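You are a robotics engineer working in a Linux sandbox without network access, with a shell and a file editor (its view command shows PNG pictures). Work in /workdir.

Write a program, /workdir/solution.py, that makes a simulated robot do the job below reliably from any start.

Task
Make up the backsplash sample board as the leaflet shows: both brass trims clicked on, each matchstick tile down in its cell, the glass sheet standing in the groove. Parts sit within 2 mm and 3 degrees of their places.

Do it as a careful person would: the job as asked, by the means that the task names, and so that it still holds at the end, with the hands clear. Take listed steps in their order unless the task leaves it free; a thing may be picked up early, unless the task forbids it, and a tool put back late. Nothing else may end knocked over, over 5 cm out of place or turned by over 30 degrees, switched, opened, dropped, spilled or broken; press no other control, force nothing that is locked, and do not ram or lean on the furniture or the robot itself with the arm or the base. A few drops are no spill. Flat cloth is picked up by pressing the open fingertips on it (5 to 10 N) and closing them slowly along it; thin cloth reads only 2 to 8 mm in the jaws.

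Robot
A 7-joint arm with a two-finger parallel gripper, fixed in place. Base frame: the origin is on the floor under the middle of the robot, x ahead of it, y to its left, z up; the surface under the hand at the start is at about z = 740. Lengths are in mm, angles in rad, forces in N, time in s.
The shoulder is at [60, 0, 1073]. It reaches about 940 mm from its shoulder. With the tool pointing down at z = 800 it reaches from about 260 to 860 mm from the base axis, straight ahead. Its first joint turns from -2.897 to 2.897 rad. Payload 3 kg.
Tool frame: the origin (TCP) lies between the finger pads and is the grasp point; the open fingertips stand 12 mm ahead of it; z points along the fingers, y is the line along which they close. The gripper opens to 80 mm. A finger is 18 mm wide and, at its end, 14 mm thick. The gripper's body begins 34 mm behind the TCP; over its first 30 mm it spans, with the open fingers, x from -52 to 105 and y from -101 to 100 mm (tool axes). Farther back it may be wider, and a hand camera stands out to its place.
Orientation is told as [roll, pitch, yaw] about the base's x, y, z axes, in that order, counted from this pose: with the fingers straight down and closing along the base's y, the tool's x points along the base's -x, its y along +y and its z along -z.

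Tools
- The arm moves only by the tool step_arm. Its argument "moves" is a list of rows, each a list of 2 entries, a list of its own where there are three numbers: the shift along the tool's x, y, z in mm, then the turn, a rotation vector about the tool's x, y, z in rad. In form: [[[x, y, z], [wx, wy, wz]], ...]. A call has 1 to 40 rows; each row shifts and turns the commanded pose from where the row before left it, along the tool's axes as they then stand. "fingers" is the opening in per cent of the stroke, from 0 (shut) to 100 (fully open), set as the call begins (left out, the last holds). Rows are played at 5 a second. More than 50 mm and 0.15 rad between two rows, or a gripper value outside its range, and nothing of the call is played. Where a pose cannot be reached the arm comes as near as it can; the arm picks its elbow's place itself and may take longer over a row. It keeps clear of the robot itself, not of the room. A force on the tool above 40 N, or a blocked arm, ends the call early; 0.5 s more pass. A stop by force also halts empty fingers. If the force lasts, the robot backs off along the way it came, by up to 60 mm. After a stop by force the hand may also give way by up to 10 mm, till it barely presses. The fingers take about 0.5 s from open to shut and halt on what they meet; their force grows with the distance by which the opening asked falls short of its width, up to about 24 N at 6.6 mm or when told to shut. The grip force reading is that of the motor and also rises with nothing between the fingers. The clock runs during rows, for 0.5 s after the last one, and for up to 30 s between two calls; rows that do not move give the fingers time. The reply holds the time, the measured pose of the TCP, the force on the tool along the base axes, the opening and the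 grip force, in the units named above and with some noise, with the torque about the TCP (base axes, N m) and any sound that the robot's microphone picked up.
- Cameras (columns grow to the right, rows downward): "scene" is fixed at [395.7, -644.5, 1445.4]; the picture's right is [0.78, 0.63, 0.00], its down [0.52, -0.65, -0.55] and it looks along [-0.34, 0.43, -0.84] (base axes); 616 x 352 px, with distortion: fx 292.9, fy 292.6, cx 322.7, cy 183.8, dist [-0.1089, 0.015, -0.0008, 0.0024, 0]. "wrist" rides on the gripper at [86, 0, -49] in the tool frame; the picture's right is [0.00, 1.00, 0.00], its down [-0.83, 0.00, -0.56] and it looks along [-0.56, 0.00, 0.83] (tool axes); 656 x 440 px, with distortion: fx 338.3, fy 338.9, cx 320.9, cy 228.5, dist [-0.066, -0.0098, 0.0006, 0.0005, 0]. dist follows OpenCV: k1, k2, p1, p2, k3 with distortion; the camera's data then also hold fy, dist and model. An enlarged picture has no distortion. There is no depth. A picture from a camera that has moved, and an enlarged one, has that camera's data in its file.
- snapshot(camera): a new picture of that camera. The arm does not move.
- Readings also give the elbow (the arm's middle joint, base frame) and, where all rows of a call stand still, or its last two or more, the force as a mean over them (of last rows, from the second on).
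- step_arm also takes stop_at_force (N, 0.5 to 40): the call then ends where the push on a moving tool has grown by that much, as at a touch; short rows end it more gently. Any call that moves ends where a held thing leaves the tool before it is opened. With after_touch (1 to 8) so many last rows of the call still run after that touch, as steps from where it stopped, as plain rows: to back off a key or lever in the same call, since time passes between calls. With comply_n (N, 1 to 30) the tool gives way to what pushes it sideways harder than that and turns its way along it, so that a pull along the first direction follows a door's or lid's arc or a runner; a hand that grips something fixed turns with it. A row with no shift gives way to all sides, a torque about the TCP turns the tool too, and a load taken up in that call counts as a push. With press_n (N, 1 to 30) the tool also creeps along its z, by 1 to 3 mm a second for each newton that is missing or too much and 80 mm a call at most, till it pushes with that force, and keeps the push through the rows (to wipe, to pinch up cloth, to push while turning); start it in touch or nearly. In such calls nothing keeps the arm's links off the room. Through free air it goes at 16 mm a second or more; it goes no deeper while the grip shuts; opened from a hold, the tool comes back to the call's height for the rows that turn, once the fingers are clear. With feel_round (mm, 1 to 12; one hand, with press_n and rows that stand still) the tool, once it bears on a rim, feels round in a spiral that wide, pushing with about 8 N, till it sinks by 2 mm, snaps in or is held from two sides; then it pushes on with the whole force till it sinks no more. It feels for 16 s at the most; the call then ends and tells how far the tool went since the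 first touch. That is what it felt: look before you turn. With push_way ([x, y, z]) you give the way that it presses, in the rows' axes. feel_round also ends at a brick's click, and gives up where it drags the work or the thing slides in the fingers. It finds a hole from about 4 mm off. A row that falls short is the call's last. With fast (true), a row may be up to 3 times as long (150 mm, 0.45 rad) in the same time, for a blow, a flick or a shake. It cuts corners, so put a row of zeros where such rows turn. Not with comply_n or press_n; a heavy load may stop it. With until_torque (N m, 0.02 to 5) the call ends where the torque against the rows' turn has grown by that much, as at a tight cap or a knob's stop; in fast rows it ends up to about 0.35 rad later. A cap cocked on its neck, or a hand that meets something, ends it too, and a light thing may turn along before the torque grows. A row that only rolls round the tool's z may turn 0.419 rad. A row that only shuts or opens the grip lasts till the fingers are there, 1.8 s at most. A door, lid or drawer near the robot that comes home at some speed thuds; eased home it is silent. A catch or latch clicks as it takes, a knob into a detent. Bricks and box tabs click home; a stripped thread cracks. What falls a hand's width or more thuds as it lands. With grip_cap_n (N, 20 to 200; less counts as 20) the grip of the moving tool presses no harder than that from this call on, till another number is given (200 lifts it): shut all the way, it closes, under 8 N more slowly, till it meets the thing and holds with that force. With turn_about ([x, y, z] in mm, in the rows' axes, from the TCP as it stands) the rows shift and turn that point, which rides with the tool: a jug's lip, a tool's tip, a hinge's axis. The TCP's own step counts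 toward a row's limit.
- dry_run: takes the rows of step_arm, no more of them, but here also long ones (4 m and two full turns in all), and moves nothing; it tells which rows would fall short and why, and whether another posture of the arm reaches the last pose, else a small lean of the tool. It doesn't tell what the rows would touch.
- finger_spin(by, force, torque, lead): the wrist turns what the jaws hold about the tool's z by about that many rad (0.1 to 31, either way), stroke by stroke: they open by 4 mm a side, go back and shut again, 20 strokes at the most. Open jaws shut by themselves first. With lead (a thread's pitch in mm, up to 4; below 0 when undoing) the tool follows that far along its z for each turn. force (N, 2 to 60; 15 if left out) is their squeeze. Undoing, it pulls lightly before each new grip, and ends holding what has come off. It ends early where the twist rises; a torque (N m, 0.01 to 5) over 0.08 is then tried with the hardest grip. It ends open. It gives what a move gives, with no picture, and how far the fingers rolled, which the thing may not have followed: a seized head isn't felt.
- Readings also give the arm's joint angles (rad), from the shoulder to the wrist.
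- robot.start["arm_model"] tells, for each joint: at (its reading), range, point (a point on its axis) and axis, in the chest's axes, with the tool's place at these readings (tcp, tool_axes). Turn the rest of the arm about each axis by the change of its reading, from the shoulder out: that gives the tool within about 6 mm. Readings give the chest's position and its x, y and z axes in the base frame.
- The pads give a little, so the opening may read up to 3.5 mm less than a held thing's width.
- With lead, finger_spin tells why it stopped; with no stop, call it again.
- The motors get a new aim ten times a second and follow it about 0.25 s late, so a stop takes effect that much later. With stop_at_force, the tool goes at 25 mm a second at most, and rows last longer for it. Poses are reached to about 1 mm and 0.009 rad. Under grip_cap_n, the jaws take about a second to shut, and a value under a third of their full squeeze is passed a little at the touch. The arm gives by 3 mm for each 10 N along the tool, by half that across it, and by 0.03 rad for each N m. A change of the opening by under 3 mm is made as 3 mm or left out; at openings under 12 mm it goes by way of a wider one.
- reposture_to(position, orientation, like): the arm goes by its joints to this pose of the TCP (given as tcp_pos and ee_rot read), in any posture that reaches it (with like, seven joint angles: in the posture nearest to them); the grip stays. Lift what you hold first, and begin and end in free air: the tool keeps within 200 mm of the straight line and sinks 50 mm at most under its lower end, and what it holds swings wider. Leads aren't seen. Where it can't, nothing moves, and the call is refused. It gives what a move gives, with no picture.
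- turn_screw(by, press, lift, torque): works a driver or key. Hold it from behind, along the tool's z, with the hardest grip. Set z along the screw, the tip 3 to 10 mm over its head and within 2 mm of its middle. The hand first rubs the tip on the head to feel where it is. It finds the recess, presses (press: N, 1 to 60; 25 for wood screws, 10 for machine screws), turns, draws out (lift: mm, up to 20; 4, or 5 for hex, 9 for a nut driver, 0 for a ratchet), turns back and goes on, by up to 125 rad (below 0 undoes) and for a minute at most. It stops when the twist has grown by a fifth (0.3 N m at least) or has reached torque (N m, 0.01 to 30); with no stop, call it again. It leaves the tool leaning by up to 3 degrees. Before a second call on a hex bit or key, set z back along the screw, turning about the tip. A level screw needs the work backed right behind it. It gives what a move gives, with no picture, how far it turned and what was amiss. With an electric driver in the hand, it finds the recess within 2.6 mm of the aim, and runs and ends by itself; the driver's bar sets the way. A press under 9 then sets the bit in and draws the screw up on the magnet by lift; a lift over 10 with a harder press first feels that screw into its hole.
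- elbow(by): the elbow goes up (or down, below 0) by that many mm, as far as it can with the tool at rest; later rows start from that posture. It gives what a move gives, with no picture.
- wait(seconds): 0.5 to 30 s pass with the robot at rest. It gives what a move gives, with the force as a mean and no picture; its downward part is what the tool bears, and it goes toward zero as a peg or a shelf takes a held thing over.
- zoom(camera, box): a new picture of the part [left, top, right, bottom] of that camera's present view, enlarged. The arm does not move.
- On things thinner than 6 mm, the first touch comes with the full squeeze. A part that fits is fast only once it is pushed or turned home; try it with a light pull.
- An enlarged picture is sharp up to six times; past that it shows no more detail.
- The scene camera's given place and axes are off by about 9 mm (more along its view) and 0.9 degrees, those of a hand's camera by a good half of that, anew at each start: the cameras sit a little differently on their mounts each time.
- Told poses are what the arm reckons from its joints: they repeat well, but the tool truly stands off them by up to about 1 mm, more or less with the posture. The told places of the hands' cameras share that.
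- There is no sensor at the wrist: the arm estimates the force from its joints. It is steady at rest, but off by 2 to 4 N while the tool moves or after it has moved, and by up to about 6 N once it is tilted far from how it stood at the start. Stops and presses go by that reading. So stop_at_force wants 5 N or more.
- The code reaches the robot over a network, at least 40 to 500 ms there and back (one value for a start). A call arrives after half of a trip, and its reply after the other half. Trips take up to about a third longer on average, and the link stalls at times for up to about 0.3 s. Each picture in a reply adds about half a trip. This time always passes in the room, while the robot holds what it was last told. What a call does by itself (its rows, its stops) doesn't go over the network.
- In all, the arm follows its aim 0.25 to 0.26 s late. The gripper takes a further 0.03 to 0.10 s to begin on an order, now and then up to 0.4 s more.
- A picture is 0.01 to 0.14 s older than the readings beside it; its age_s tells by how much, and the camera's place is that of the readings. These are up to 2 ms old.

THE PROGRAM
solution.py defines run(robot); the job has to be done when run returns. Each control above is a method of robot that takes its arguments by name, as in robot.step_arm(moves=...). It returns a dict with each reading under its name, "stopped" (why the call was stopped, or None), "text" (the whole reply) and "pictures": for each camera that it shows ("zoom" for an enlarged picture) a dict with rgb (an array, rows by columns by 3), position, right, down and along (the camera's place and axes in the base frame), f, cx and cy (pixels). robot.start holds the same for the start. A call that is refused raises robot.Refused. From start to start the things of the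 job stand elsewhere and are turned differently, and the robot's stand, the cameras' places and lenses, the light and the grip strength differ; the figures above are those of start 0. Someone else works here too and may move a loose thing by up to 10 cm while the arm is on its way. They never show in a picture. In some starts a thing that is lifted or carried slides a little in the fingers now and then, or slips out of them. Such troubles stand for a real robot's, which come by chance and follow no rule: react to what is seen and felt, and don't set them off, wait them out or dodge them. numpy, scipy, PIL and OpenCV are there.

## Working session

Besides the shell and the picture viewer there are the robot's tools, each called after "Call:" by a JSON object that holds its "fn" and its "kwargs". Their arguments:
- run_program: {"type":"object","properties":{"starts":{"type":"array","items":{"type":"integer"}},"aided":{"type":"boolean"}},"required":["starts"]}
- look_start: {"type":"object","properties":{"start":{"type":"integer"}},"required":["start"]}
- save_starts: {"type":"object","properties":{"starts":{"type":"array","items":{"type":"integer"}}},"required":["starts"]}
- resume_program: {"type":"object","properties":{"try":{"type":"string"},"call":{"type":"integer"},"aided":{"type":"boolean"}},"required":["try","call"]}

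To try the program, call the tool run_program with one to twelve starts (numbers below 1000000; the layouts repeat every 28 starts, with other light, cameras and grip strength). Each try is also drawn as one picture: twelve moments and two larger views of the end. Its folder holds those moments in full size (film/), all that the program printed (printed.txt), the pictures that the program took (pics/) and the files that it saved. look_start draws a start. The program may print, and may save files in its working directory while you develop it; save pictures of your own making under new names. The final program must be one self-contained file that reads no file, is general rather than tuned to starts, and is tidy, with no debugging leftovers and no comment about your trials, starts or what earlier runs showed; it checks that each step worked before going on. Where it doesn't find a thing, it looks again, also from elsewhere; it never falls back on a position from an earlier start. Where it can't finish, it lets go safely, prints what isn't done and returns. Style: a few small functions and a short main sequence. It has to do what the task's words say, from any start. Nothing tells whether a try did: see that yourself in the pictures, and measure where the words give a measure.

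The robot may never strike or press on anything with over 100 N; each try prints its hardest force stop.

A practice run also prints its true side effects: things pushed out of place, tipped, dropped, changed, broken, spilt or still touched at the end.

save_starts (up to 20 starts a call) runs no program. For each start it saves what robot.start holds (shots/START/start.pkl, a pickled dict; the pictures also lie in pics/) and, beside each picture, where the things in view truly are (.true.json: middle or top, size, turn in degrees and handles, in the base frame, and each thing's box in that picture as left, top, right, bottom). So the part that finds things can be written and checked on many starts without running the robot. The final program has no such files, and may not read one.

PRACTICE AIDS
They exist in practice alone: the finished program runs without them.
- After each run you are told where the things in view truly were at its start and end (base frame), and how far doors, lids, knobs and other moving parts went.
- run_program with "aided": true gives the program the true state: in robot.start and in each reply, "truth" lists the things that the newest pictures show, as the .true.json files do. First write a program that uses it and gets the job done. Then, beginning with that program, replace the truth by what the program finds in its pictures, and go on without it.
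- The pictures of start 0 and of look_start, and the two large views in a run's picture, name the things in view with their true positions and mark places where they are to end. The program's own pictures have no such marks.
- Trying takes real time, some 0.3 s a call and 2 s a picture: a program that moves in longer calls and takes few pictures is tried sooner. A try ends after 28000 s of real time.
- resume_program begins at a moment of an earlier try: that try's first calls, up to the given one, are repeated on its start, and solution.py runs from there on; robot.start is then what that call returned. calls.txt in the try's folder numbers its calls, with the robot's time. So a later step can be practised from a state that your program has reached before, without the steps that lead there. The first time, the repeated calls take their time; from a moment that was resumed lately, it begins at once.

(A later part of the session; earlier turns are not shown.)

View /workdir/v/a.png

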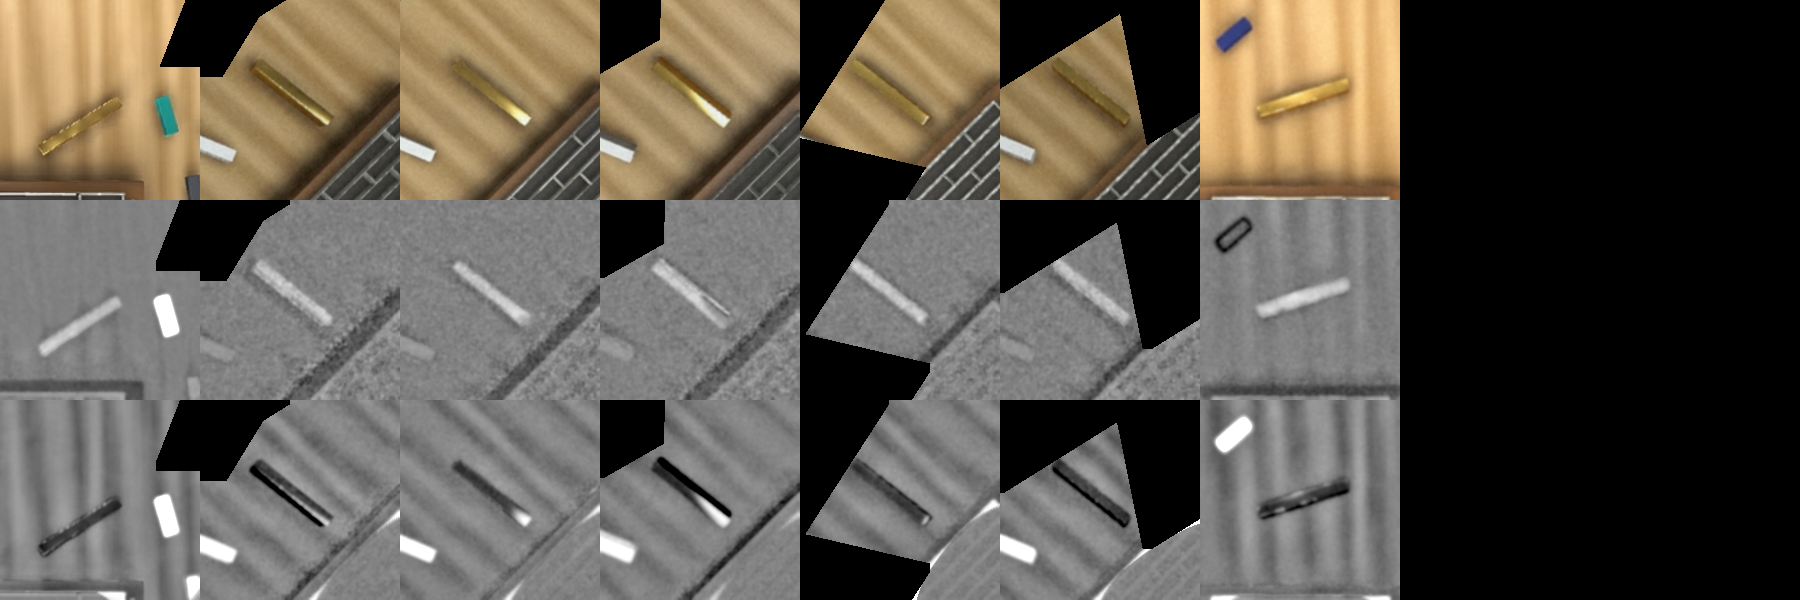

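```bash
cd /workdir; ls; ls src dev runs; wc -l src/*.py dev/*.py; cat src/a_core.py
```

```text
dev
pics
runs
shots
solution.py
src
start0
v
dev:
base.py
boards.pkl
cal.pkl
collect.py
common.py
exp1.py
fit1.py
fit2.py
fit3.py
hooks.py
mont.py
short.py
showlog.py
t2.py
t_bench.py
t_board.py
t_cal.py
t_cal2.py
t_dist.py
t_div.py
t_feat.py
t_spot.py
t_x.py
truth.py
x0.pkl

runs:
002_start1
004_start0
005_start0
006_start0
007_start0
008_start0
009_start0
009_start1
009_start11
009_start13
009_start17
009_start2
009_start3
009_start4
009_start5
009_start7
010_start0
010_start11
010_start19
010_start4
011_start19
012_start19

src:
a_core.py
b_look.py
c_see.py
d_bench.py
  450 src/a_core.py
   68 src/b_look.py
  119 src/c_see.py
  127 src/d_bench.py
   55 dev/base.py
   13 dev/collect.py
   17 dev/common.py
   33 dev/exp1.py
   86 dev/fit1.py
   81 dev/fit2.py
   30 dev/fit3.py
   15 dev/hooks.py
   17 dev/mont.py
    0 dev/short.py
   10 dev/showlog.py
    8 dev/t2.py
   12 dev/t_bench.py
   12 dev/t_board.py
   20 dev/t_cal.py
   31 dev/t_cal2.py
   12 dev/t_dist.py
    8 dev/t_div.py
    8 dev/t_feat.py
   28 dev/t_spot.py
   13 dev/t_x.py
    7 dev/truth.py
 1280 total
"""Make up the backsplash sample board: two brass trims, sixteen tiles and a glass sheet.

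Lengths are in mm. A pose is a 4 x 4 matrix. The hand's frame has its origin at the TCP, z up
along the fingers, y along their stroke and the camera on its -x side. The board's frame has its
origin in the middle of the cells' floor, x toward the groove and z up. A part's frame has its
origin in the part's middle, x along its length and z up.
"""
import itertools
from dataclasses import dataclass

import cv2
import numpy as np
from scipy import ndimage
from scipy.optimize import least_squares
from scipy.spatial.transform import Rotation

# The leaflet's rows in its order, from the groove forward; each from left to right, with the
# tiles' lengths in cell units.
ROWS = (
    (("teal", 3), ("white", 2), ("blue", 3)),
    (("white", 4), ("grey", 4)),
    (("blue", 2), ("teal", 3), ("white", 3)),
    (("grey", 3), ("white", 3), ("teal", 2)),
    (("teal", 4), ("blue", 4)),
    (("white", 2), ("grey", 4), ("blue", 2)),
)

# The kit.
CELL_UNIT, ROW_PITCH, JOINT = 26.0, 19.0, 4.0
RIB_PROFILE = np.array([[1.6, 0.0], [1.6, 2.1], [0.0, 5.4]])
CELL_FLOOR = 21.0
TILE_WIDTH, TILE_HEIGHT = 15.0, 10.0
TRIM_SIZE, TRIM_Y, TRIM_TOP = (114.5, 13.8, 12.0), 114.4, 11.6
GLASS_SIZE, GROOVE_X, RACK_FLOOR, RACK_SIZE = (200.0, 6.0, 90.0), 82.8, 8.0, (228.0, 58.0, 26.0)
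LEAFLET_SLOPE = 1.8

# The robot.
SURFACE_Z = 740.0
SHOULDER = np.array([60.0, 0.0, 1073.0])
WRIST_HEIGHT, WRIST_OFFSET, NEAREST, FARTHEST = 207.0, 88.0, 215.0, 715.0
TOOL_AXES = np.diag([-1.0, 1.0, -1.0])
TIP, PAD_FRONT, STROKE = 12.4, 8.8, 80.0
CAMERA_MOUNT = np.array([[0, 0.8270, 0.5622, -85.9], [1, 0, 0, 0.1], [0, 0.5622, -0.8270, 49.35], [0, 0, 0, 1]])
WHOLE_PICTURE = (0, 0, 656, 440)


class Trouble(Exception):
    """A step could not be done."""


# ---------------------------------------------------------------- poses

def pose(x=0.0, y=0.0, z=0.0, yaw=0.0, pitch=0.0, roll=0.0):
    m = np.eye(4)
    m[:3, 3] = x, y, z
    if yaw or pitch or roll:
        m[:3, :3] = Rotation.from_euler("xyz", [roll, pitch, yaw]).as_matrix()
    return m


def twist(v):
    """The pose of a shift v[:3] and a rotation vector v[3:6]."""
    m = pose(*v[:3])
    m[:3, :3] = Rotation.from_rotvec(v[3:6]).as_matrix()
    return m


def untwist(m):
    return np.r_[m[:3, 3], Rotation.from_matrix(m[:3, :3]).as_rotvec()]


def apply(m, points):
    return np.asarray(points, float) @ m[:3, :3].T + m[:3, 3]


def between(a, b):
    """Pose b as seen from pose a."""
    return np.linalg.solve(a, b)


def gap(a, b):
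    """How far two poses are apart, a turn counted at a lever of 50 mm."""
    return np.linalg.norm(untwist(between(a, b)) * [1, 1, 1, 50, 50, 50])


def raised(m, height):
    return pose(z=height) @ m


def wrap(angle, middle=0.0, period=2 * np.pi):
    return (angle - middle + period / 2) % period - period / 2 + middle


def yaw_of(m):
    return np.arctan2(m[1, 0] - m[0, 1], m[0, 0] + m[1, 1])


def polar(m):
    """Distance and bearing of a pose from the shoulder's axis."""
    x, y = m[:2, 3] - SHOULDER[:2]
    return np.hypot(x, y), np.arctan2(y, x)


def at_polar(distance, bearing, z, yaw=0.0):
    return pose(SHOULDER[0], yaw=bearing) @ pose(distance, 0, z, yaw)


def wrist_turn(hand):
    """The hand's yaw against its bearing, on the branch that the last joint covers."""
    return wrap(yaw_of(hand) - polar(hand)[1], 0.7)


def wrist_place(hand):
    """The middle of the arm's wrist, which stands off the hand's axis toward the shoulder."""
    up = hand[:3, 2]
    flange = hand[:3, 3] + WRIST_HEIGHT * up
    inward = SHOULDER - flange - up * (up @ (SHOULDER - flange))
    return flange + WRIST_OFFSET * inward / np.linalg.norm(inward)


def reachable(hand, spare=0.0):
    stretch = np.linalg.norm(wrist_place(hand) - SHOULDER)
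    return NEAREST + spare < stretch < FARTHEST - spare and -1.9 < wrist_turn(hand) < 3.3


# ---------------------------------------------------------------- the arm

class Arm:
    """Keeps the commanded pose of the hand and turns goals into rows."""

    def __init__(self, robot):
        self.robot, self.reading, self.offset = robot, robot.start, np.zeros(3)
        self.aim = self.measured

    @property
    def measured(self):
        roll, pitch, yaw = self.reading["ee_rot"]
        return pose(*self.reading["tcp_pos"] + self.offset, yaw, pitch, roll)

    @property
    def width(self):
        return self.reading["width"]

    def agree_with(self, hand):
        """Count positions from here on as the camera does, which tells this pose for the hand."""
        shift = hand[:3, 3] - self.measured[:3, 3]
        self.offset, self.aim = self.offset + shift, pose(*shift) @ self.aim

    def rows(self, path):
        steps = [untwist(between(a, b)).reshape(2, 3) @ TOOL_AXES for a, b in zip([self.aim] + path, path)]
        return np.round(steps, 6).tolist()

    def can_follow(self, path):
        path = path[::-1][::len(path) // 40 + 1][::-1]
        try:
            return "every row is in reach" in self.robot.dry_run(moves=self.rows(path))["text"]
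        except self.robot.Refused:
            return False

    def follow(self, path, settle=0, **options):
        """Run through the poses; False if the arm was stopped or fell short on the way."""
        path = path + path[-1:] * settle
        for first in range(0, len(path), 40):
            leg = path[first:first + 40]
            self.reading = self.robot.step_arm(moves=self.rows(leg), **options)
            if self.reading["stopped"] or gap(leg[-1], self.measured) > 12:
                poses = [m for a, b in zip([self.aim] + leg, leg) for m in line(a, b, 0.25)]
                nearest = min(poses, key=lambda m: gap(m, self.measured))
                self.aim = nearest if gap(nearest, self.measured) < 2.5 else self.measured
                return False
            self.aim = leg[-1]
        return True

    def move(self, goal, step=20.0, **options):
        return self.follow(line(self.aim, goal, step), **options)

    def travel(self, path, **options):
        """Follow a path through free air."""
        if not self.follow(path, settle=1, **options):
            raise Trouble("the arm did not get where it was sent")
        self.aim = self.aim @ twist(0.3 * untwist(between(self.aim, self.measured)))

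    def fingers(self, width):
        self.follow([self.aim], fingers=opening(width))


def opening(width):
    return 100 * min(width, STROKE) / STROKE


def arc(a, b, height):
    """Poses that rise from a to the height, swing round the base and come down on b."""
    start, end = (raised(m, max(0.0, height - m[2, 3])) for m in (a, b))
    return line(a, start, 20) + [start] + swing(start, end) + [end] + line(end, b, 20)


def line(a, b, step):
    change = untwist(between(a, b))
    count = int(np.ceil(max(np.linalg.norm(change[:3]) / step, np.linalg.norm(change[3:]) / 0.13, 1e-9)))
    return [a @ twist(change * k / count) for k in range(1, count + 1)]


def swing(a, b, fineness=1):
    """Poses from a to b along an arc round the base, the wrist turning the way its range allows."""
    def split(m):
        upright = at_polar(*polar(m), m[2, 3], wrist_turn(m))
        return np.r_[polar(m), m[2, 3], wrist_turn(m), untwist(between(upright, m))[3:]]

    start, change = split(a), split(b) - split(a)
    length = np.linalg.norm(change[:3] * [1, max(polar(a)[0], polar(b)[0]), 1])
    turn = np.linalg.norm(np.r_[change[1] + change[3], change[4:]])
    count = int(np.ceil(max(length / 40, turn / 0.13, 1e-9))) * fineness
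    values = [start + change * k / count for k in range(1, count + 1)]
    return [at_polar(*v[:4]) @ twist(np.r_[0, 0, 0, v[4:]]) for v in values]


# ---------------------------------------------------------------- pictures and edge fitting

class View:
    """An enlarged picture of the wrist camera. The correction is that of the camera's mount
    (six values) and focal length (one)."""

    def __init__(self, picture, correction, width=STROKE):
        self.picture, self.correction, self.width = picture, correction, width
        self.rgb = picture["rgb"].astype(np.float32)
        self.told = np.eye(4)
        self.told[:3] = np.column_stack([picture[k] for k in ("right", "down", "along", "position")])
        self.hand = self.told @ np.linalg.inv(CAMERA_MOUNT)

    @property
    def camera(self):
        return self.told @ twist(self.correction)

    def project(self, points):
        seen = apply(np.linalg.inv(self.camera), points)
        focal = self.picture["f"] * (1 + self.correction[6])
        return focal * seen[..., :2] / np.maximum(seen[..., 2:], 1.0) + [self.picture["cx"], self.picture["cy"]]

    def sample(self, pixels):
        """Colours at the pixels, nan outside the picture."""
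        grid = np.clip(pixels, -9, 9999).reshape(len(pixels), -1, 2).astype(np.float32)
        colours = cv2.remap(self.rgb, grid, None, cv2.INTER_LINEAR, borderValue=(np.nan,) * 3)
        return colours.reshape(pixels.shape[:-1] + (3,))

    def behind_fingers(self, points):
        """Which points the fingers or the palm may hide."""
        eye = between(self.hand, self.camera)[:3, 3]
        rays = apply(np.linalg.inv(self.hand), points) - eye
        hit = eye + rays * (-PAD_FRONT - eye[0]) / np.maximum(rays[..., :1], 1e-6)
        rise, side = hit[..., 2] + TIP, np.abs(hit[..., 1]) - self.width / 2
        return (rise > 0) & (side > -0.2 * self.width / 2) & (side < 16 + np.maximum(rise - 17, 0)) | (rise > 31)

    def plan(self, plane, xs, ys):
        """The picture laid flat on a plane: rows along xs, columns along ys, nan where unseen."""
        points = apply(plane, np.stack(np.meshgrid(xs, ys, [0.0], indexing="ij"), -1)[:, :, 0])
        colours = self.sample(self.project(points))
        colours[self.behind_fingers(points)] = np.nan
        return colours


def edge(start, end, count, contrast=0):
    """Samples on an edge: place, direction, and 1 if it is brighter on its right, 0 if unknown."""
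    start, end = np.asarray(start, float), np.asarray(end, float)
    direction = (end - start) / np.linalg.norm(end - start)
    return np.c_[np.linspace(start, end, count), np.tile(np.r_[direction, contrast], (count, 1))]


def box_edges(size, eye, middle=(0, 0, 0), top_only=False):
    """The edges of a box that show from the eye."""
    half, found = np.asarray(size) / 2, []
    for axis, signs in itertools.product(range(3), itertools.product((1, -1), repeat=2)):
        corner = np.insert(signs, axis, 0)
        if np.any(corner * (eye - middle) > half) and (corner[2] == 1 or not top_only):
            reach = np.eye(3)[axis] * (half[axis] - min(2.5, half[axis] / 2))
            count = 12 if half[axis] > 15 else 2 if axis == 2 else 6
            found.append(edge(middle + corner * half - reach, middle + corner * half + reach, count))
    return np.vstack(found)


class EdgeScan:
    """The picture's contrast across each sample of a model's edges."""

    def __init__(self, view, edges, at, reach):
        self.view, self.at = view, at
        points = apply(at, edges[:, :3])
        pixels = view.project(points)
        along = view.project(apply(at, edges[:, :3] + edges[:, 3:6])) - pixels
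        along /= np.linalg.norm(along, axis=1, keepdims=True) + 1e-9
        normals = along[:, ::-1] * [-1, 1]
        scales = view.picture["f"] / np.linalg.norm(points - view.camera[:3, 3], axis=1)
        self.steps = np.arange(-reach, reach + 0.01, 0.1)
        across = pixels[:, None] + self.steps[:, None] * (scales[:, None] * normals)[:, None]
        strips = np.mean([view.sample(across + k * along[:, None]) for k in (-2, -1, 0, 1, 2)], axis=0)
        blur = max(2.0, 9.0 / np.median(scales))
        slopes = ndimage.gaussian_filter1d(np.sqrt(strips), blur, axis=1, order=1) * blur * 2.5
        signed = np.maximum(edges[:, 6:] * slopes.sum(2) / np.sqrt(3), 0)
        contrast = np.where(edges[:, 6:] == 0, np.linalg.norm(slopes, axis=2), signed)
        keep = np.isfinite(contrast[:, len(self.steps) // 2])
        self.contrast, self.points = np.nan_to_num(contrast[keep]), edges[keep, :3]
        self.pixels, self.normals = pixels[keep], (normals / scales[:, None])[keep]

    def shifts(self, at):
        """How far each sample moves across its edge, in mm, with the model at another pose."""
        return np.sum((self.view.project(apply(at, self.points)) - self.pixels) * self.normals, axis=1)

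    def gradient(self, motions):
        return np.column_stack([self.shifts(self.at @ twist(m)) for m in motions])

    def search(self, motions, reach):
        """The pose, of a grid of them along three motions, with most contrast under its edges."""
        values = np.linspace(-reach, reach, 21)
        grid = np.array(list(itertools.product(values, repeat=3)))
        strength = ndimage.gaussian_filter1d(self.contrast / (self.contrast + 2.0), max(1.0, reach / 2), axis=1)
        index = np.rint((grid @ self.gradient(motions).T - self.steps[0]) * 10).astype(int)
        scores = strength[np.arange(len(strength)), np.clip(index, 0, len(self.steps) - 1)].sum(1)
        return self.at @ twist(grid[np.argmax(scores)] @ motions)

    def peaks(self, window):
        """For each sample, where the nearest clear edge lies and whether there is one."""
        c = self.contrast
        tops = np.zeros_like(c)
        tops[:, 1:-1] = c[:, 1:-1] * ((c[:, 1:-1] > c[:, :-2]) & (c[:, 1:-1] >= c[:, 2:]))
        tops *= (tops > 0.35) * (np.abs(self.steps) <= window) / (1 + (self.steps / window * 2) ** 2)
        return self.steps[np.argmax(tops, axis=1)], tops.max(1) > 0


def motions(names, lever):
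    """Unit motions by name (x, y, z, and roll, pitch, yaw as r, p, w): 1 mm at the lever's end."""
    return np.diag([1, 1, 1] + [1 / lever] * 3)[["xyzrpw".index(n) for n in names]]


def align(view, outline, at, lever, reach=0.0, search="xyw", refine="xyw", windows=(1.2, 0.7)):
    """Fit a model to the picture. outline(eye) gives its edges. Returns the pose and the share of
    the edges that the picture bears out."""
    def scan(span):
        return EdgeScan(view, outline(between(at, view.camera)[:3, 3]), at, span)

    if len(scan(1.0).points) < 12:
        return at, 0.0
    while reach >= 2.0:
        at = scan(2.2 * reach).search(motions(search, lever), reach)
        reach /= 3
    for window in windows:
        edges, free = scan(window + 2.0), motions(refine, lever)
        offsets, found = edges.peaks(window)
        gradient = edges.gradient(free)[found]
        fit = least_squares(lambda v: np.r_[gradient @ v - offsets[found], 0.15 * v], np.zeros(len(free)),
                            loss="cauchy", f_scale=window / 4)
        at = at @ twist(fit.x @ free)
    return at, support(view, outline, at)


def support(view, outline, at, tolerance=0.6):
    edges = EdgeScan(view, outline(between(at, view.camera)[:3, 3]), at, 3.0)
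    return edges.peaks(tolerance)[1].mean() if len(edges.points) >= 12 else 0.0


# ---------------------------------------------------------------- the board and the camera

def cells():
    """Colour, middle (x, y) and length of each tile's cell, in the leaflet's order."""
    for index, row in enumerate(ROWS):
        left = 4 * CELL_UNIT
        for colour, units in row:
            length = units * CELL_UNIT
            yield colour, np.array([(2.5 - index) * ROW_PITCH, left - length / 2]), length
            left -= length


def cell_edges(eye, middle, length):
    """The outline of an empty cell's dark floor between its white ribs."""
    found = []
    for out in np.array([[1, 0], [0, 1], [-1, 0], [0, -1]]):
        way = np.array([-out[1], out[0]])
        half = np.array([ROW_PITCH, length]) / 2
        distances = np.abs(out) @ half - RIB_PROFILE[:, 0]
        eye_out = (eye[:2] - middle) @ out
        inmost = np.argmin((distances - eye_out) / (eye[2] - RIB_PROFILE[:, 1]))
        centre, z = middle + out * distances[inmost], RIB_PROFILE[inmost, 1]
        reach = np.abs(way) @ half - 7.5
        found.append(edge([*(centre - way * reach), z], [*(centre + way * reach), z], 4 if out[1] else 6, 1))
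    return np.vstack(found)


def grid_edges(eye):
    return np.vstack([cell_edges(eye, middle, length) for _, middle, length in cells()])


def log_colours(colours):
    """Log brightness, blueness and greenness."""
    r, g, b = np.moveaxis(np.log(colours + 8.0), -1, 0)
    return np.stack([(r + g + b) / 3, b - r, g - 0.7 * r - 0.3 * b], axis=-1)


def rectangles(mask, xs, ys):
    """Pose, length, width and filled share of the rectangle round each patch of a plan's mask."""
    step = xs[1] - xs[0]
    for contour in cv2.findContours(mask.astype(np.uint8), cv2.RETR_EXTERNAL, cv2.CHAIN_APPROX_NONE)[0]:
        (x, y), (a, b), angle = cv2.minAreaRect(contour[:, :, ::-1].copy())
        yaw = wrap(np.radians(angle + 90 * (b > a)), 0, np.pi)
        filled = cv2.contourArea(contour) / max(a * b, 1)
        yield pose(xs[0] + x * step, ys[0] + y * step, 0, yaw), (max(a, b) + 1) * step, (min(a, b) + 1) * step, filled


def spot_board(view):
    """Rough poses for the board: patches of its grid's size that lack the colour of wood."""
    xs, ys = np.arange(100.0, 1000, 2), np.arange(-800.0, 800, 2)
    blueness = log_colours(view.plan(pose(z=SURFACE_Z + CELL_FLOOR), xs, ys))[..., 1]
    for level in (-0.4, -0.3, -0.5, -0.2, -0.6):
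        mask = cv2.morphologyEx((blueness > level).astype(np.uint8), cv2.MORPH_OPEN, np.ones((11, 11)))
        for at, length, width, filled in rectangles(mask, xs, ys):
            if 195 < length < 250 and 102 < width < 135 and filled > 0.8:
                yield pose(*at[:2, 3], SURFACE_Z + CELL_FLOOR, wrap(yaw_of(at) + np.pi / 2, polar(at)[1], np.pi))


def facing(target, distance, pitch=0.0):
    """The hand's pose that puts the target in the middle of the picture, the hand turned like it."""
    hand = target @ pose(pitch=pitch)
    return hand @ pose(*-apply(CAMERA_MOUNT, [0, 0, distance]))


def fit_board(view, guess):
    """The board's pose in one view, and the share of its grid that the view bears out."""
    best = guess, 0.0
    for across, along in itertools.product((0, -ROW_PITCH, ROW_PITCH), (0, -14, 14)):
        if best[1] < 0.85:
            fit = align(view, grid_edges, guess @ pose(across, along), 100, 9, refine="xyzrpw",
                        windows=(8, 6, 4, 2, 1.2, 0.7))
            best = max(best, fit, key=lambda f: f[1])
    return best


def solve_camera(views, boards):
    """Set the camera's correction to what agrees best with all views, and give the board's pose."""
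    scans = [EdgeScan(v, grid_edges(between(b, v.camera)[:3, 3]), b, 3.0) for v, b in zip(views, boards)]
    peaks = [scan.peaks(0.8) for scan in scans]
    level = pose(*boards[0][:2, 3], SURFACE_Z + CELL_FLOOR, yaw_of(boards[0]))

    def board_at(values):
        return level @ pose(values[7], values[8], 0, 0.01 * values[9])

    def misfit(values):
        views[0].correction[:] = values[:7] * [1, 1, 1, 0.003, 0.003, 0.003, 0.002]
        errors = [(scan.shifts(board_at(values)) - offsets)[found] for scan, (offsets, found) in zip(scans, peaks)]
        return np.concatenate(errors + [0.05 * values[:6], 0.5 * values[6:7]])

    values = least_squares(misfit, np.zeros(10), loss="soft_l1", f_scale=0.3).x
    if np.median(np.abs(misfit(values))) > 0.4:
        raise Trouble("the views of the board do not agree")
    return board_at(values)
```

```bash
cd /workdir; cat src/b_look.py src/c_see.py
```

```text
class Camera:
    """The wrist camera: takes views and knows how its true mount differs from the told one."""

    def __init__(self, arm):
        self.arm, self.correction = arm, np.zeros(7)

    def look(self, points=None):
        """A picture of the whole field, or of the part of it that holds the points."""
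        box = WHOLE_PICTURE
        if points is not None:
            whole = View(self.arm.robot.start["pictures"]["wrist"], self.correction)
            whole.told = self.arm.measured @ CAMERA_MOUNT
            pixels = whole.project(points)
            low = np.clip(pixels.min(0), 0, np.subtract(box[2:], 110))
            box = np.r_[low, np.clip(pixels.max(0), low + 110, box[2:])].round().tolist()
        picture = self.arm.robot.zoom(camera="wrist", box=list(box))["pictures"]["zoom"]
        view = View(picture, self.correction, self.arm.width)
        self.arm.agree_with(view.hand)
        return view


def corners(at, size):
    return apply(at, np.array(list(itertools.product((-0.5, 0.5), repeat=3))) * size)


def overlook(distance, bearing, yaw=np.pi, height=430.0):
    """The hand's pose for a picture of the table from above."""
    hand = at_polar(distance, bearing, SURFACE_Z + height, yaw) @ pose(pitch=0.5)
    return hand @ pose(*-CAMERA_MOUNT[:3, 3])


def find_board(arm, camera):
    """Look over the table till the board's grid shows."""
    for distance, bearing in itertools.product((500, 380), (0.0, -0.7, 0.7)):
        arm.travel(arc(arm.aim, overlook(distance, bearing, 0.0), SURFACE_Z + 250), fingers=100)
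        for guess in spot_board(camera.look()):
            arm.travel(arc(arm.aim, facing(guess, 260), 0))
            board, share = fit_board(camera.look(corners(guess, (190, 280, 0))), guess)
            if share > 0.75:
                return pose(*board[:2, 3], guess[2, 3], yaw_of(board))
    raise Trouble("the board was not found")


def calibrate(arm, camera):
    """Find the board and, from views of it all round, the camera's true mount."""
    board = find_board(arm, camera)
    views, boards = [], []
    for distance, yaw in ((220, 0.0), (220, -1.3), (360, -1.2), (360, 1.57), (220, 1.57), (240, 2.8)):
        arm.travel(arc(arm.aim, facing(board @ pose(yaw=yaw), distance), 0))
        view = camera.look(corners(board, (160, 250, 0)))
        fitted, share = fit_board(view, board)
        LOG("cal", share, fitted[:3, 3])
        if share > 0.75:
            views.append(view)
            boards.append(fitted)
    if len(views) < 4:
        raise Trouble("the board did not show clearly")
    return solve_camera(views, boards)


def survey(arm, camera, board):
    """Views from above that cover the table round the board."""
    stations = [(480, turn) for turn in (-0.75, 0.0, 0.75)] + [(720, turn) for turn in (0.66, 0.22, -0.22, -0.66)]
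    for distance, turn in stations:
        arm.travel(arc(arm.aim, overlook(distance, polar(board)[1] + turn), SURFACE_Z + 320), fingers=100)
        yield camera.look()


# ---------------------------------------------------------------- finding the parts

@dataclass(eq=False)
class Part:
    """A tile (by its colour), a trim or the glass, and where it is or has to go."""
    kind: str
    size: tuple
    at: np.ndarray
    share: float = 0.0

    def outline(self, eye):
        edges = box_edges(self.size, eye)
        return edges[edges[:, 2] > -20] if self.kind == "glass" else edges

    def like(self, other):
        return self.kind == other.kind and self.size[0] == other.size[0]


def tile_size(units):
    return units * CELL_UNIT - JOINT, TILE_WIDTH, TILE_HEIGHT


def top_points(size, inset):
    """A grid of points on a box's top."""
    xs, ys = (np.linspace(inset - s / 2, s / 2 - inset, n) for s, n in zip(size, (12, 3)))
    return np.stack(np.meshgrid(xs, ys, [size[2] / 2], indexing="ij"), -1).reshape(-1, 3)


def side_points(size, eye, distance):
    """Points beside each of a box's four sides that it does not hide from the eye."""
    half, sides = np.asarray(size) / 2, []
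    for out in np.array([[1, 0, 0], [-1, 0, 0], [0, 1, 0], [0, -1, 0]]):
        middle = out * (half + distance) + [0, 0, -half[2] if out @ eye > np.abs(out) @ half else half[2]]
        reach = 0.7 * half * np.cross(out, [0, 0, 1])
        sides.append(np.linspace(middle - reach, middle + reach, 9))
    return np.array(sides)


def stand_out(colours, step):
    """How each point of a plan differs in log colour from its surroundings."""
    features = log_colours(cv2.GaussianBlur(colours, (0, 0), 1.0))
    features -= np.nanmedian(features[::8, ::8], axis=(0, 1))
    gains = np.array([40, 150, 400])
    coded = np.clip(np.nan_to_num(features) * gains + 128, 0, 255).astype(np.uint8)
    return features - (cv2.medianBlur(coded, int(35 / step) * 2 + 1) - 128.0) / gains


def kind_of(colour, wood):
    """What a thing is, by its log colour and that of the wood round it."""
    bright, blue, green = colour - wood
    if green > 0.35:
        return "teal"
    if blue + colour[1] > 1.1:
        return "blue"
    if blue > 0.25:
        return "white" if bright + colour[0] > 5.32 else "grey"
    return "brass" if green > 0.03 else None


def colour_at(view, points):
    """The median log colour over the last axis of points; nan if any of them is out of sight."""
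    colours = log_colours(view.sample(view.project(points)))
    colours[view.behind_fingers(points)] = np.nan
    return np.median(colours, axis=-2)


def identify(view, part):
    """What a box that was fitted to the view is; None unless it stands out on all four sides."""
    eye = between(part.at, view.camera)[:3, 3]
    top = colour_at(view, apply(part.at, top_points(part.size, 3.0)))
    sides = colour_at(view, apply(part.at, side_points(part.size, eye, 5.0)))
    contrasts = np.linalg.norm((top - sides) * [0.2, 1, 3], axis=1)
    if contrasts.min() > max(0.15, 0.4 * np.median(contrasts)):
        return kind_of(top, np.median(sides, axis=0))


def spot_parts(view):
    """The tiles and trims that lie on the table in a view from above."""
    eye = view.camera[:3, 3]
    step = (eye[2] - SURFACE_Z) / 340
    xs, ys = (middle + step * np.arange(-360, 360) for middle in eye[:2])
    difference = stand_out(view.plan(pose(z=SURFACE_Z + 6), xs, ys), step)
    guesses, found = [], []
    for channel, level in ((1, 0.3), (1, 0.15), (1, 0.7), (2, 0.35), (2, 0.06), (2, 0.035)):
        mask = (difference[..., channel] > level).astype(np.uint8)
        mask = cv2.morphologyEx(mask, cv2.MORPH_OPEN, cv2.getStructuringElement(cv2.MORPH_ELLIPSE, (5, 5)))
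        for at, length, width, filled in rectangles(mask, xs, ys):
            if 38 < length < 135 and 8 < width < 32 and filled > 0.6:
                size = TRIM_SIZE if level < 0.1 else tile_size(int(np.clip(round(length / CELL_UNIT), 2, 4)))
                at = raised(at, SURFACE_Z + size[2] / 2)
                if abs(length - size[0] - 3) < 16 and not any(g.size == size and gap(g.at, at) < 3 for g in guesses):
                    guesses.append(Part("", size, at))
    for part in guesses:
        part.at, part.share = align(view, part.outline, part.at, part.size[0] / 2, 4.0)
        part.kind = identify(view, part)
        if part.share > 0.55 and part.kind and (part.kind == "brass") == (part.size == TRIM_SIZE):
            found.append(part)
    return best_of(found)


def overlap(a, b):
    return np.all(np.abs(between(a.at, b.at)[:2, 3]) < (a.size[0] / 2, 8))


def best_of(parts):
    """Of parts that claim the same place, the one that the pictures bear out best."""
    kept = []
    for part in sorted(parts, key=lambda p: -p.share - p.size[0] / 200):
        if not any(overlap(other, part) for other in kept):
            kept.append(part)
    return kept


def in_sight(view, part):
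    """Whether the view looks steeply down on the part's place, with nothing of the hand before it."""
    ray = part.at[:3, 3] - view.camera[:3, 3]
    return np.hypot(*ray[:2]) < -0.4 * ray[2] and np.isfinite(colour_at(view, corners(part.at, np.add(part.size, 20)))).all()
```

```bash
cd /workdir; cat src/d_bench.py; cat dev/hooks.py dev/common.py dev/t_bench.py dev/t_spot.py dev/showlog.py
```

```text
# ---------------------------------------------------------------- the table and what is on it

def block(xs, ys, z, step):
    """A level grid of points over a rectangle."""
    axes = [np.linspace(low, high, int(np.ceil((high - low) / step)) + 1) for low, high in (xs, ys)]
    return np.stack(np.meshgrid(*axes, [z]), -1).reshape(-1, 3)


FINGER = np.vstack([block((-11, 11), (0, 16), -TIP, 4), block((-13, 13), (0, 29), 20, 7)])
PALM = np.vstack([block((-42, 46), (-107, 107), 27, 12), block((-56, 58), (-107, 107), 38, 20),
                  block((-60, 60), (-107, 107), 75, 20), block((-112, -42), (-52, 52), 33, 12),
                  block((-120, 75), (-60, 60), 62, 20), block((-75, 75), (-75, 75), 125, 25)])
WRIST = np.vstack([block((-40, 40), (-40, 40), -75, 20), block((-75, 75), (-75, 75), -45, 20)])


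def finger_points(width):
    return np.vstack([(FINGER + [0, width / 2, 0]) * [1, side, 1] for side in (1, -1)])


def under(part, margin):
    """Points under a part that is carried."""
    x, y, z = np.array(part.size) / 2 + margin
    return apply(part.at, block((-x, x), (-y, y), -z, 5))


class Bench:
    """The parts on the table, and a map of how high things stand over it."""
    STEP = 2.0
    XS, YS = np.arange(-500, 560, STEP), np.arange(-800, 800, STEP)

    def __init__(self, board, views):
        self.board, self.ground = board, raised(board, -CELL_FLOOR)
        self.to_map = np.diag([1 / self.STEP] * 2 + [1, 1]) @ np.linalg.inv(self.ground @ pose(self.XS[0], self.YS[0]))
        self.glass = self.find_glass(views)
        self.walls, self.clutter = self.find_obstacles(views)
        self.fittings = [Part("frame", (174, 258, 20), board @ pose(16, 0, -11)),
                         Part("ribs", (117, 232, 10.8), board),
                         Part("groove", (29.5, 226, 34), board @ pose(GROOVE_X)),
                         Part("rack", RACK_SIZE, pose(*self.glass.at[:2, 3], SURFACE_Z + 13, yaw_of(self.glass.at)))]
        self.loose, self.laid = [], []
        self.take_stock(views)

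    def plans(self, views, height):
        """The views' log colours on a plane, against those of the wood."""
        colours = np.array([v.plan(raised(self.ground, height), self.XS, self.YS) for v in views])
        features = log_colours(colours)
        features -= np.nanmedian(features[:, 150:330:5, 200:600:5], axis=(0, 1, 2))
        return features, colours

    def find_glass(self, views):
        """The glass, by the strip at the height of its top that is not wood in any view."""
        top = RACK_FLOOR + GLASS_SIZE[2]
        blueness = np.fmin.reduce(self.plans(views, top - 2)[0][..., 1])
        found = []
        for level in (0.2, 0.3, 0.4):
            for at, length, width, filled in rectangles(blueness > level, self.XS, self.YS):
                if 185 < length < 225 and width < 30:
                    glass = Part("glass", GLASS_SIZE, self.ground @ raised(at, top - GLASS_SIZE[2] / 2))
                    fits = [align(view, glass.outline, glass.at, 100, 6.0) for view in views]
                    glass.at, glass.share = max(fits, key=lambda fit: fit[1])
                    found.append(glass)
        if not found:
            raise Trouble("the glass sheet was not found")
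        return max(found, key=lambda glass: glass.share)

    def find_obstacles(self, views):
        """Heights of the leaflets, which lean back from their front edges, and a mask of the lesser things."""
        features, colours = self.plans(views, 0)
        features[colours[..., 0] > 245] = 0
        bright, blue, green = np.moveaxis(features, -1, 0)
        paper = np.fmin.reduce(blue) > 0.22
        large = ndimage.binary_closing(paper & (np.fmax.reduce(bright) > -0.5), iterations=3)
        large = cv2.morphologyEx(ndimage.binary_fill_holes(large).astype(np.uint8), cv2.MORPH_OPEN, np.ones((31, 31)))
        large[self.XS < 120] = 0
        large = cv2.dilate(cv2.dilate(large, np.ones((13, 13))) & paper | large, np.ones((1, 13)))
        depth = np.cumsum(np.maximum.accumulate(large, axis=0), axis=0) * self.STEP
        clutter = paper | (np.fmax.reduce(blue) < -0.2) | (np.fmax.reduce(bright) < -0.9)
        clutter = cv2.morphologyEx(clutter.astype(np.uint8), cv2.MORPH_OPEN, np.ones((4, 4)))
        clutter[(np.abs(self.XS - 16) < 110)[:, None] & (np.abs(self.YS) < 145)] = 0
        return np.where(depth > 0, np.minimum(LEAFLET_SLOPE * depth + 5, 290), -5.0), clutter

    def outline_mask(self, part, margin):
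        mask = np.zeros(self.walls.shape, np.uint8)
        outline = apply(self.to_map, corners(part.at, np.add(part.size, 2 * margin)))[:, 1::-1]
        cv2.fillConvexPoly(mask, cv2.convexHull(np.rint(outline).astype(np.int32)), 1)
        return mask > 0

    def lookup(self, heights, points):
        """How far the points lie above what the map shows under them."""
        x, y, z = apply(self.to_map, points).T
        return z - heights[np.clip(np.rint(x), 0, len(self.XS) - 1).astype(int),
                           np.clip(np.rint(y), 0, len(self.YS) - 1).astype(int)]

    def heights(self, without=None):
        heights = np.maximum(self.walls, np.where(self.clutter, 18.0, -5.0))
        for part in self.fittings + self.laid + self.loose + [self.glass]:
            if part is not without:
                mask = self.outline_mask(part, 7.0 if part.kind == "glass" else 0.0)
                heights[mask] = np.maximum(heights[mask], corners(part.at, part.size)[:, 2].max() - SURFACE_Z)
        return heights

    def take_stock(self, views):
        """Replace what is known of the loose parts by what the views show. Gives the parts seen."""
        seen = best_of([part for view in views for part in spot_parts(view)])
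        seen = [part for part in seen if self.lookup(self.walls, part.at[None, :3, 3])[0] > 0
                and np.any(np.abs(between(self.board, part.at)[:2, 3] - (16, 0)) > (87, 129))]
        for part in seen:
            self.clutter[self.outline_mask(part, 9.0)] = 0
        hidden = [part for part in self.loose if not any(in_sight(view, part) for view in views)]
        self.loose = seen + [part for part in hidden if not any(overlap(other, part) for other in seen)]
        return seen

    def headroom(self, heights, hand, points):
        """How far the arm, with these points of the fingers or the load, is above everything."""
        points = np.vstack([apply(hand, np.vstack([PALM, points])), WRIST + wrist_place(hand)])
        return self.lookup(heights, points).min()

    def route(self, start, goal, points, without=None):
        """A path over everything in the way, no higher than it needs to be."""
        heights = self.heights(without)
        for height in SURFACE_Z + np.array([70, 95, 130, 170, 230]):
            ends = [raised(m, max(0.0, height - m[2, 3])) for m in (start, goal)]
            if all(self.headroom(heights, m, points) > 10 for m in swing(*ends, fineness=3)):
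                return arc(start, goal, height)
        return arc(start, goal, SURFACE_Z + 330)


import pickle, time as _time
np.set_printoptions(precision=2, suppress=True, linewidth=170)
_LOG = open("log.txt", "w")
_VIEWS = []
def LOG(*a):
    print(*[round(float(x), 2) if isinstance(x, (float, np.floating)) else x for x in a], file=_LOG, flush=True)
_look = Camera.look
def _rec(self, points=None):
    v = _look(self, points)
    _VIEWS.append((v.picture, v.width))
    LOG("view", len(_VIEWS) - 1, "t", self.arm.reading["t"])
    return v
Camera.look = _rec
import pickle,sys,glob,time
sys.path.insert(0,'/workdir/dev')
from truth import truth
from mont import mont
import glob as _g
for _f in sorted(_g.glob('/workdir/src/*.py')): exec(open(_f).read())
np.set_printoptions(precision=2,suppress=True,linewidth=190)
def LOG(*a): pass
def load(run):
    log,board,corr=pickle.load(open(f'/workdir/runs/{run}/log.pkl','rb'))[:3]
    return [View(p,corr,w) for p,w in log],board
def load_old(s):
    log,_=pickle.load(open(f'/workdir/runs/009_start{s}/log.pkl','rb'))
    corr,board,e=pickle.load(open('/workdir/dev/cal.pkl','rb'))[s]
    return [View(p,corr,w) for p,m,a,w in log],pose(*board[:2,3],761,yaw_of(board))
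def show(ims,cols,name='a'):
    cv2.imwrite(f'/workdir/v/{name}.png',mont([np.clip(np.nan_to_num(i if i.ndim==3 else np.dstack([i]*3)),0,255).astype(np.uint8)[:,:,::-1] for i in ims],cols))
exec(open('/workdir/dev/common.py').read())
from collections import Counter
ims=[]
for run in sys.argv[1:] or '010_start0 010_start4 010_start11 010_start19'.split():
    views,board=load(run); views=[v for v in views if v.camera[2,3]>1140 and abs(wrist_turn(v.hand)-3.1)<.3][:7]
    t=time.time(); b=Bench(board,views); t1=time.time(); H=b.heights()
    want=Counter((c,l-4) for c,m,l in cells()); want[('brass',TRIM_SIZE[0])]=2
    have=Counter((p.kind,p.size[0]) for p in b.loose)
    print(run,'%.1f %.2f'%(t1-t,time.time()-t1),'glass',b.glass.at[:3,3],'%.1f %.2f'%(np.degrees(yaw_of(b.glass.at)),b.glass.share),'missing',dict(want-have),'extra',dict(have-want))
    im=np.dstack([np.clip(H*8+40,0,255),np.clip(H*2.5+12,0,255),np.clip(H,0,255)])[::-1,::-1]
    ims.append(im)
show(ims,2)
exec(open('/workdir/dev/common.py').read())
from collections import Counter
runs=sys.argv[1:] or '010_start0 010_start4 010_start11 010_start19 old1 old2 old3 old5 old7 old13 old17'.split()
notes={};ims=[]
for run in runs:
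    if run.startswith('old'): s=int(run[3:]); views,board=load_old(s); views=[views[0]]+views[-6:]
    else: s=int(run.split('start')[1]); views,board=load(run); views=[v for v in views if v.camera[2,3]>1140 and abs(wrist_turn(v.hand)-3.1)<.3][:7]
    T=[t for t in truth(s) if 'tile' in t['name']]; t0=time.time()
    allp=[];false=0
    wood=np.nanmedian([log_colours(v.plan(board@pose(z=-21),np.arange(-200,180,10.),np.arange(-450,450,10.))) for v in views],axis=(0,1,2))[1]
    for k,v in enumerate(views):
        v.wood=wood
        for p in spot_parts(v):
            allp.append(p); ok=True
            if p.kind!='brass':
                t=min(T,key=lambda t:np.hypot(*(np.array(t['centre'][:2])-p.at[:2,3])))
                ok=np.hypot(*(p.at[:2,3]-t['centre'][:2]))<5 and t['size'][0]==p.size[0]
            notes.setdefault((p.kind,bool(ok)),[]).append(np.r_[p.note,p.share]); false+=not ok
            if not ok:
                im=v.rgb.copy(); cv2.polylines(im,[v.project(corners(p.at,p.size))[[1,3,7,5]].round().astype(np.int32)],True,(255,0,0),1)
                c=v.project(p.at[:3,3]); im=cv2.resize(cv2.getRectSubPix(im.astype(np.uint8),(100,100),tuple(c)),None,fx=1.5,fy=1.5)
                cv2.putText(im,'%s %.2f %.2f'%(p.kind[:2],p.share,p.note[4]),(2,12),0,0.45,(255,0,255),1); ims.append(im)
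    best=best_of(allp)
    want=Counter((c,l-4) for c,m,l in cells()); want[('brass',TRIM_SIZE[0])]=2
    have=Counter((p.kind,p.size[0]) for p in best)
    print(run,len(allp),false,'missing',dict(want-have),'extra',sum((have-want).values()))
for k,v in sorted(notes.items()): print(k,len(v),np.min(v,0),np.median(v,0),np.max(v,0))
if ims: show(ims[:72],12)
import pickle,sys,cv2
sys.path.insert(0,'dev')
from mont import mont
ims=[]
for spec in sys.argv[2:]:
    run,idx=spec.split(':')
    log=pickle.load(open(f'runs/{run}/log.pkl','rb'))[0]
    for k in idx.split(','):
        im=log[int(k)][0]['rgb'][:,:,::-1].copy(); cv2.putText(im,f'{run}:{k}',(5,16),0,0.55,(255,0,255),2); ims.append(im)
cv2.imwrite('v/a.png',mont(ims,int(sys.argv[1])))
```

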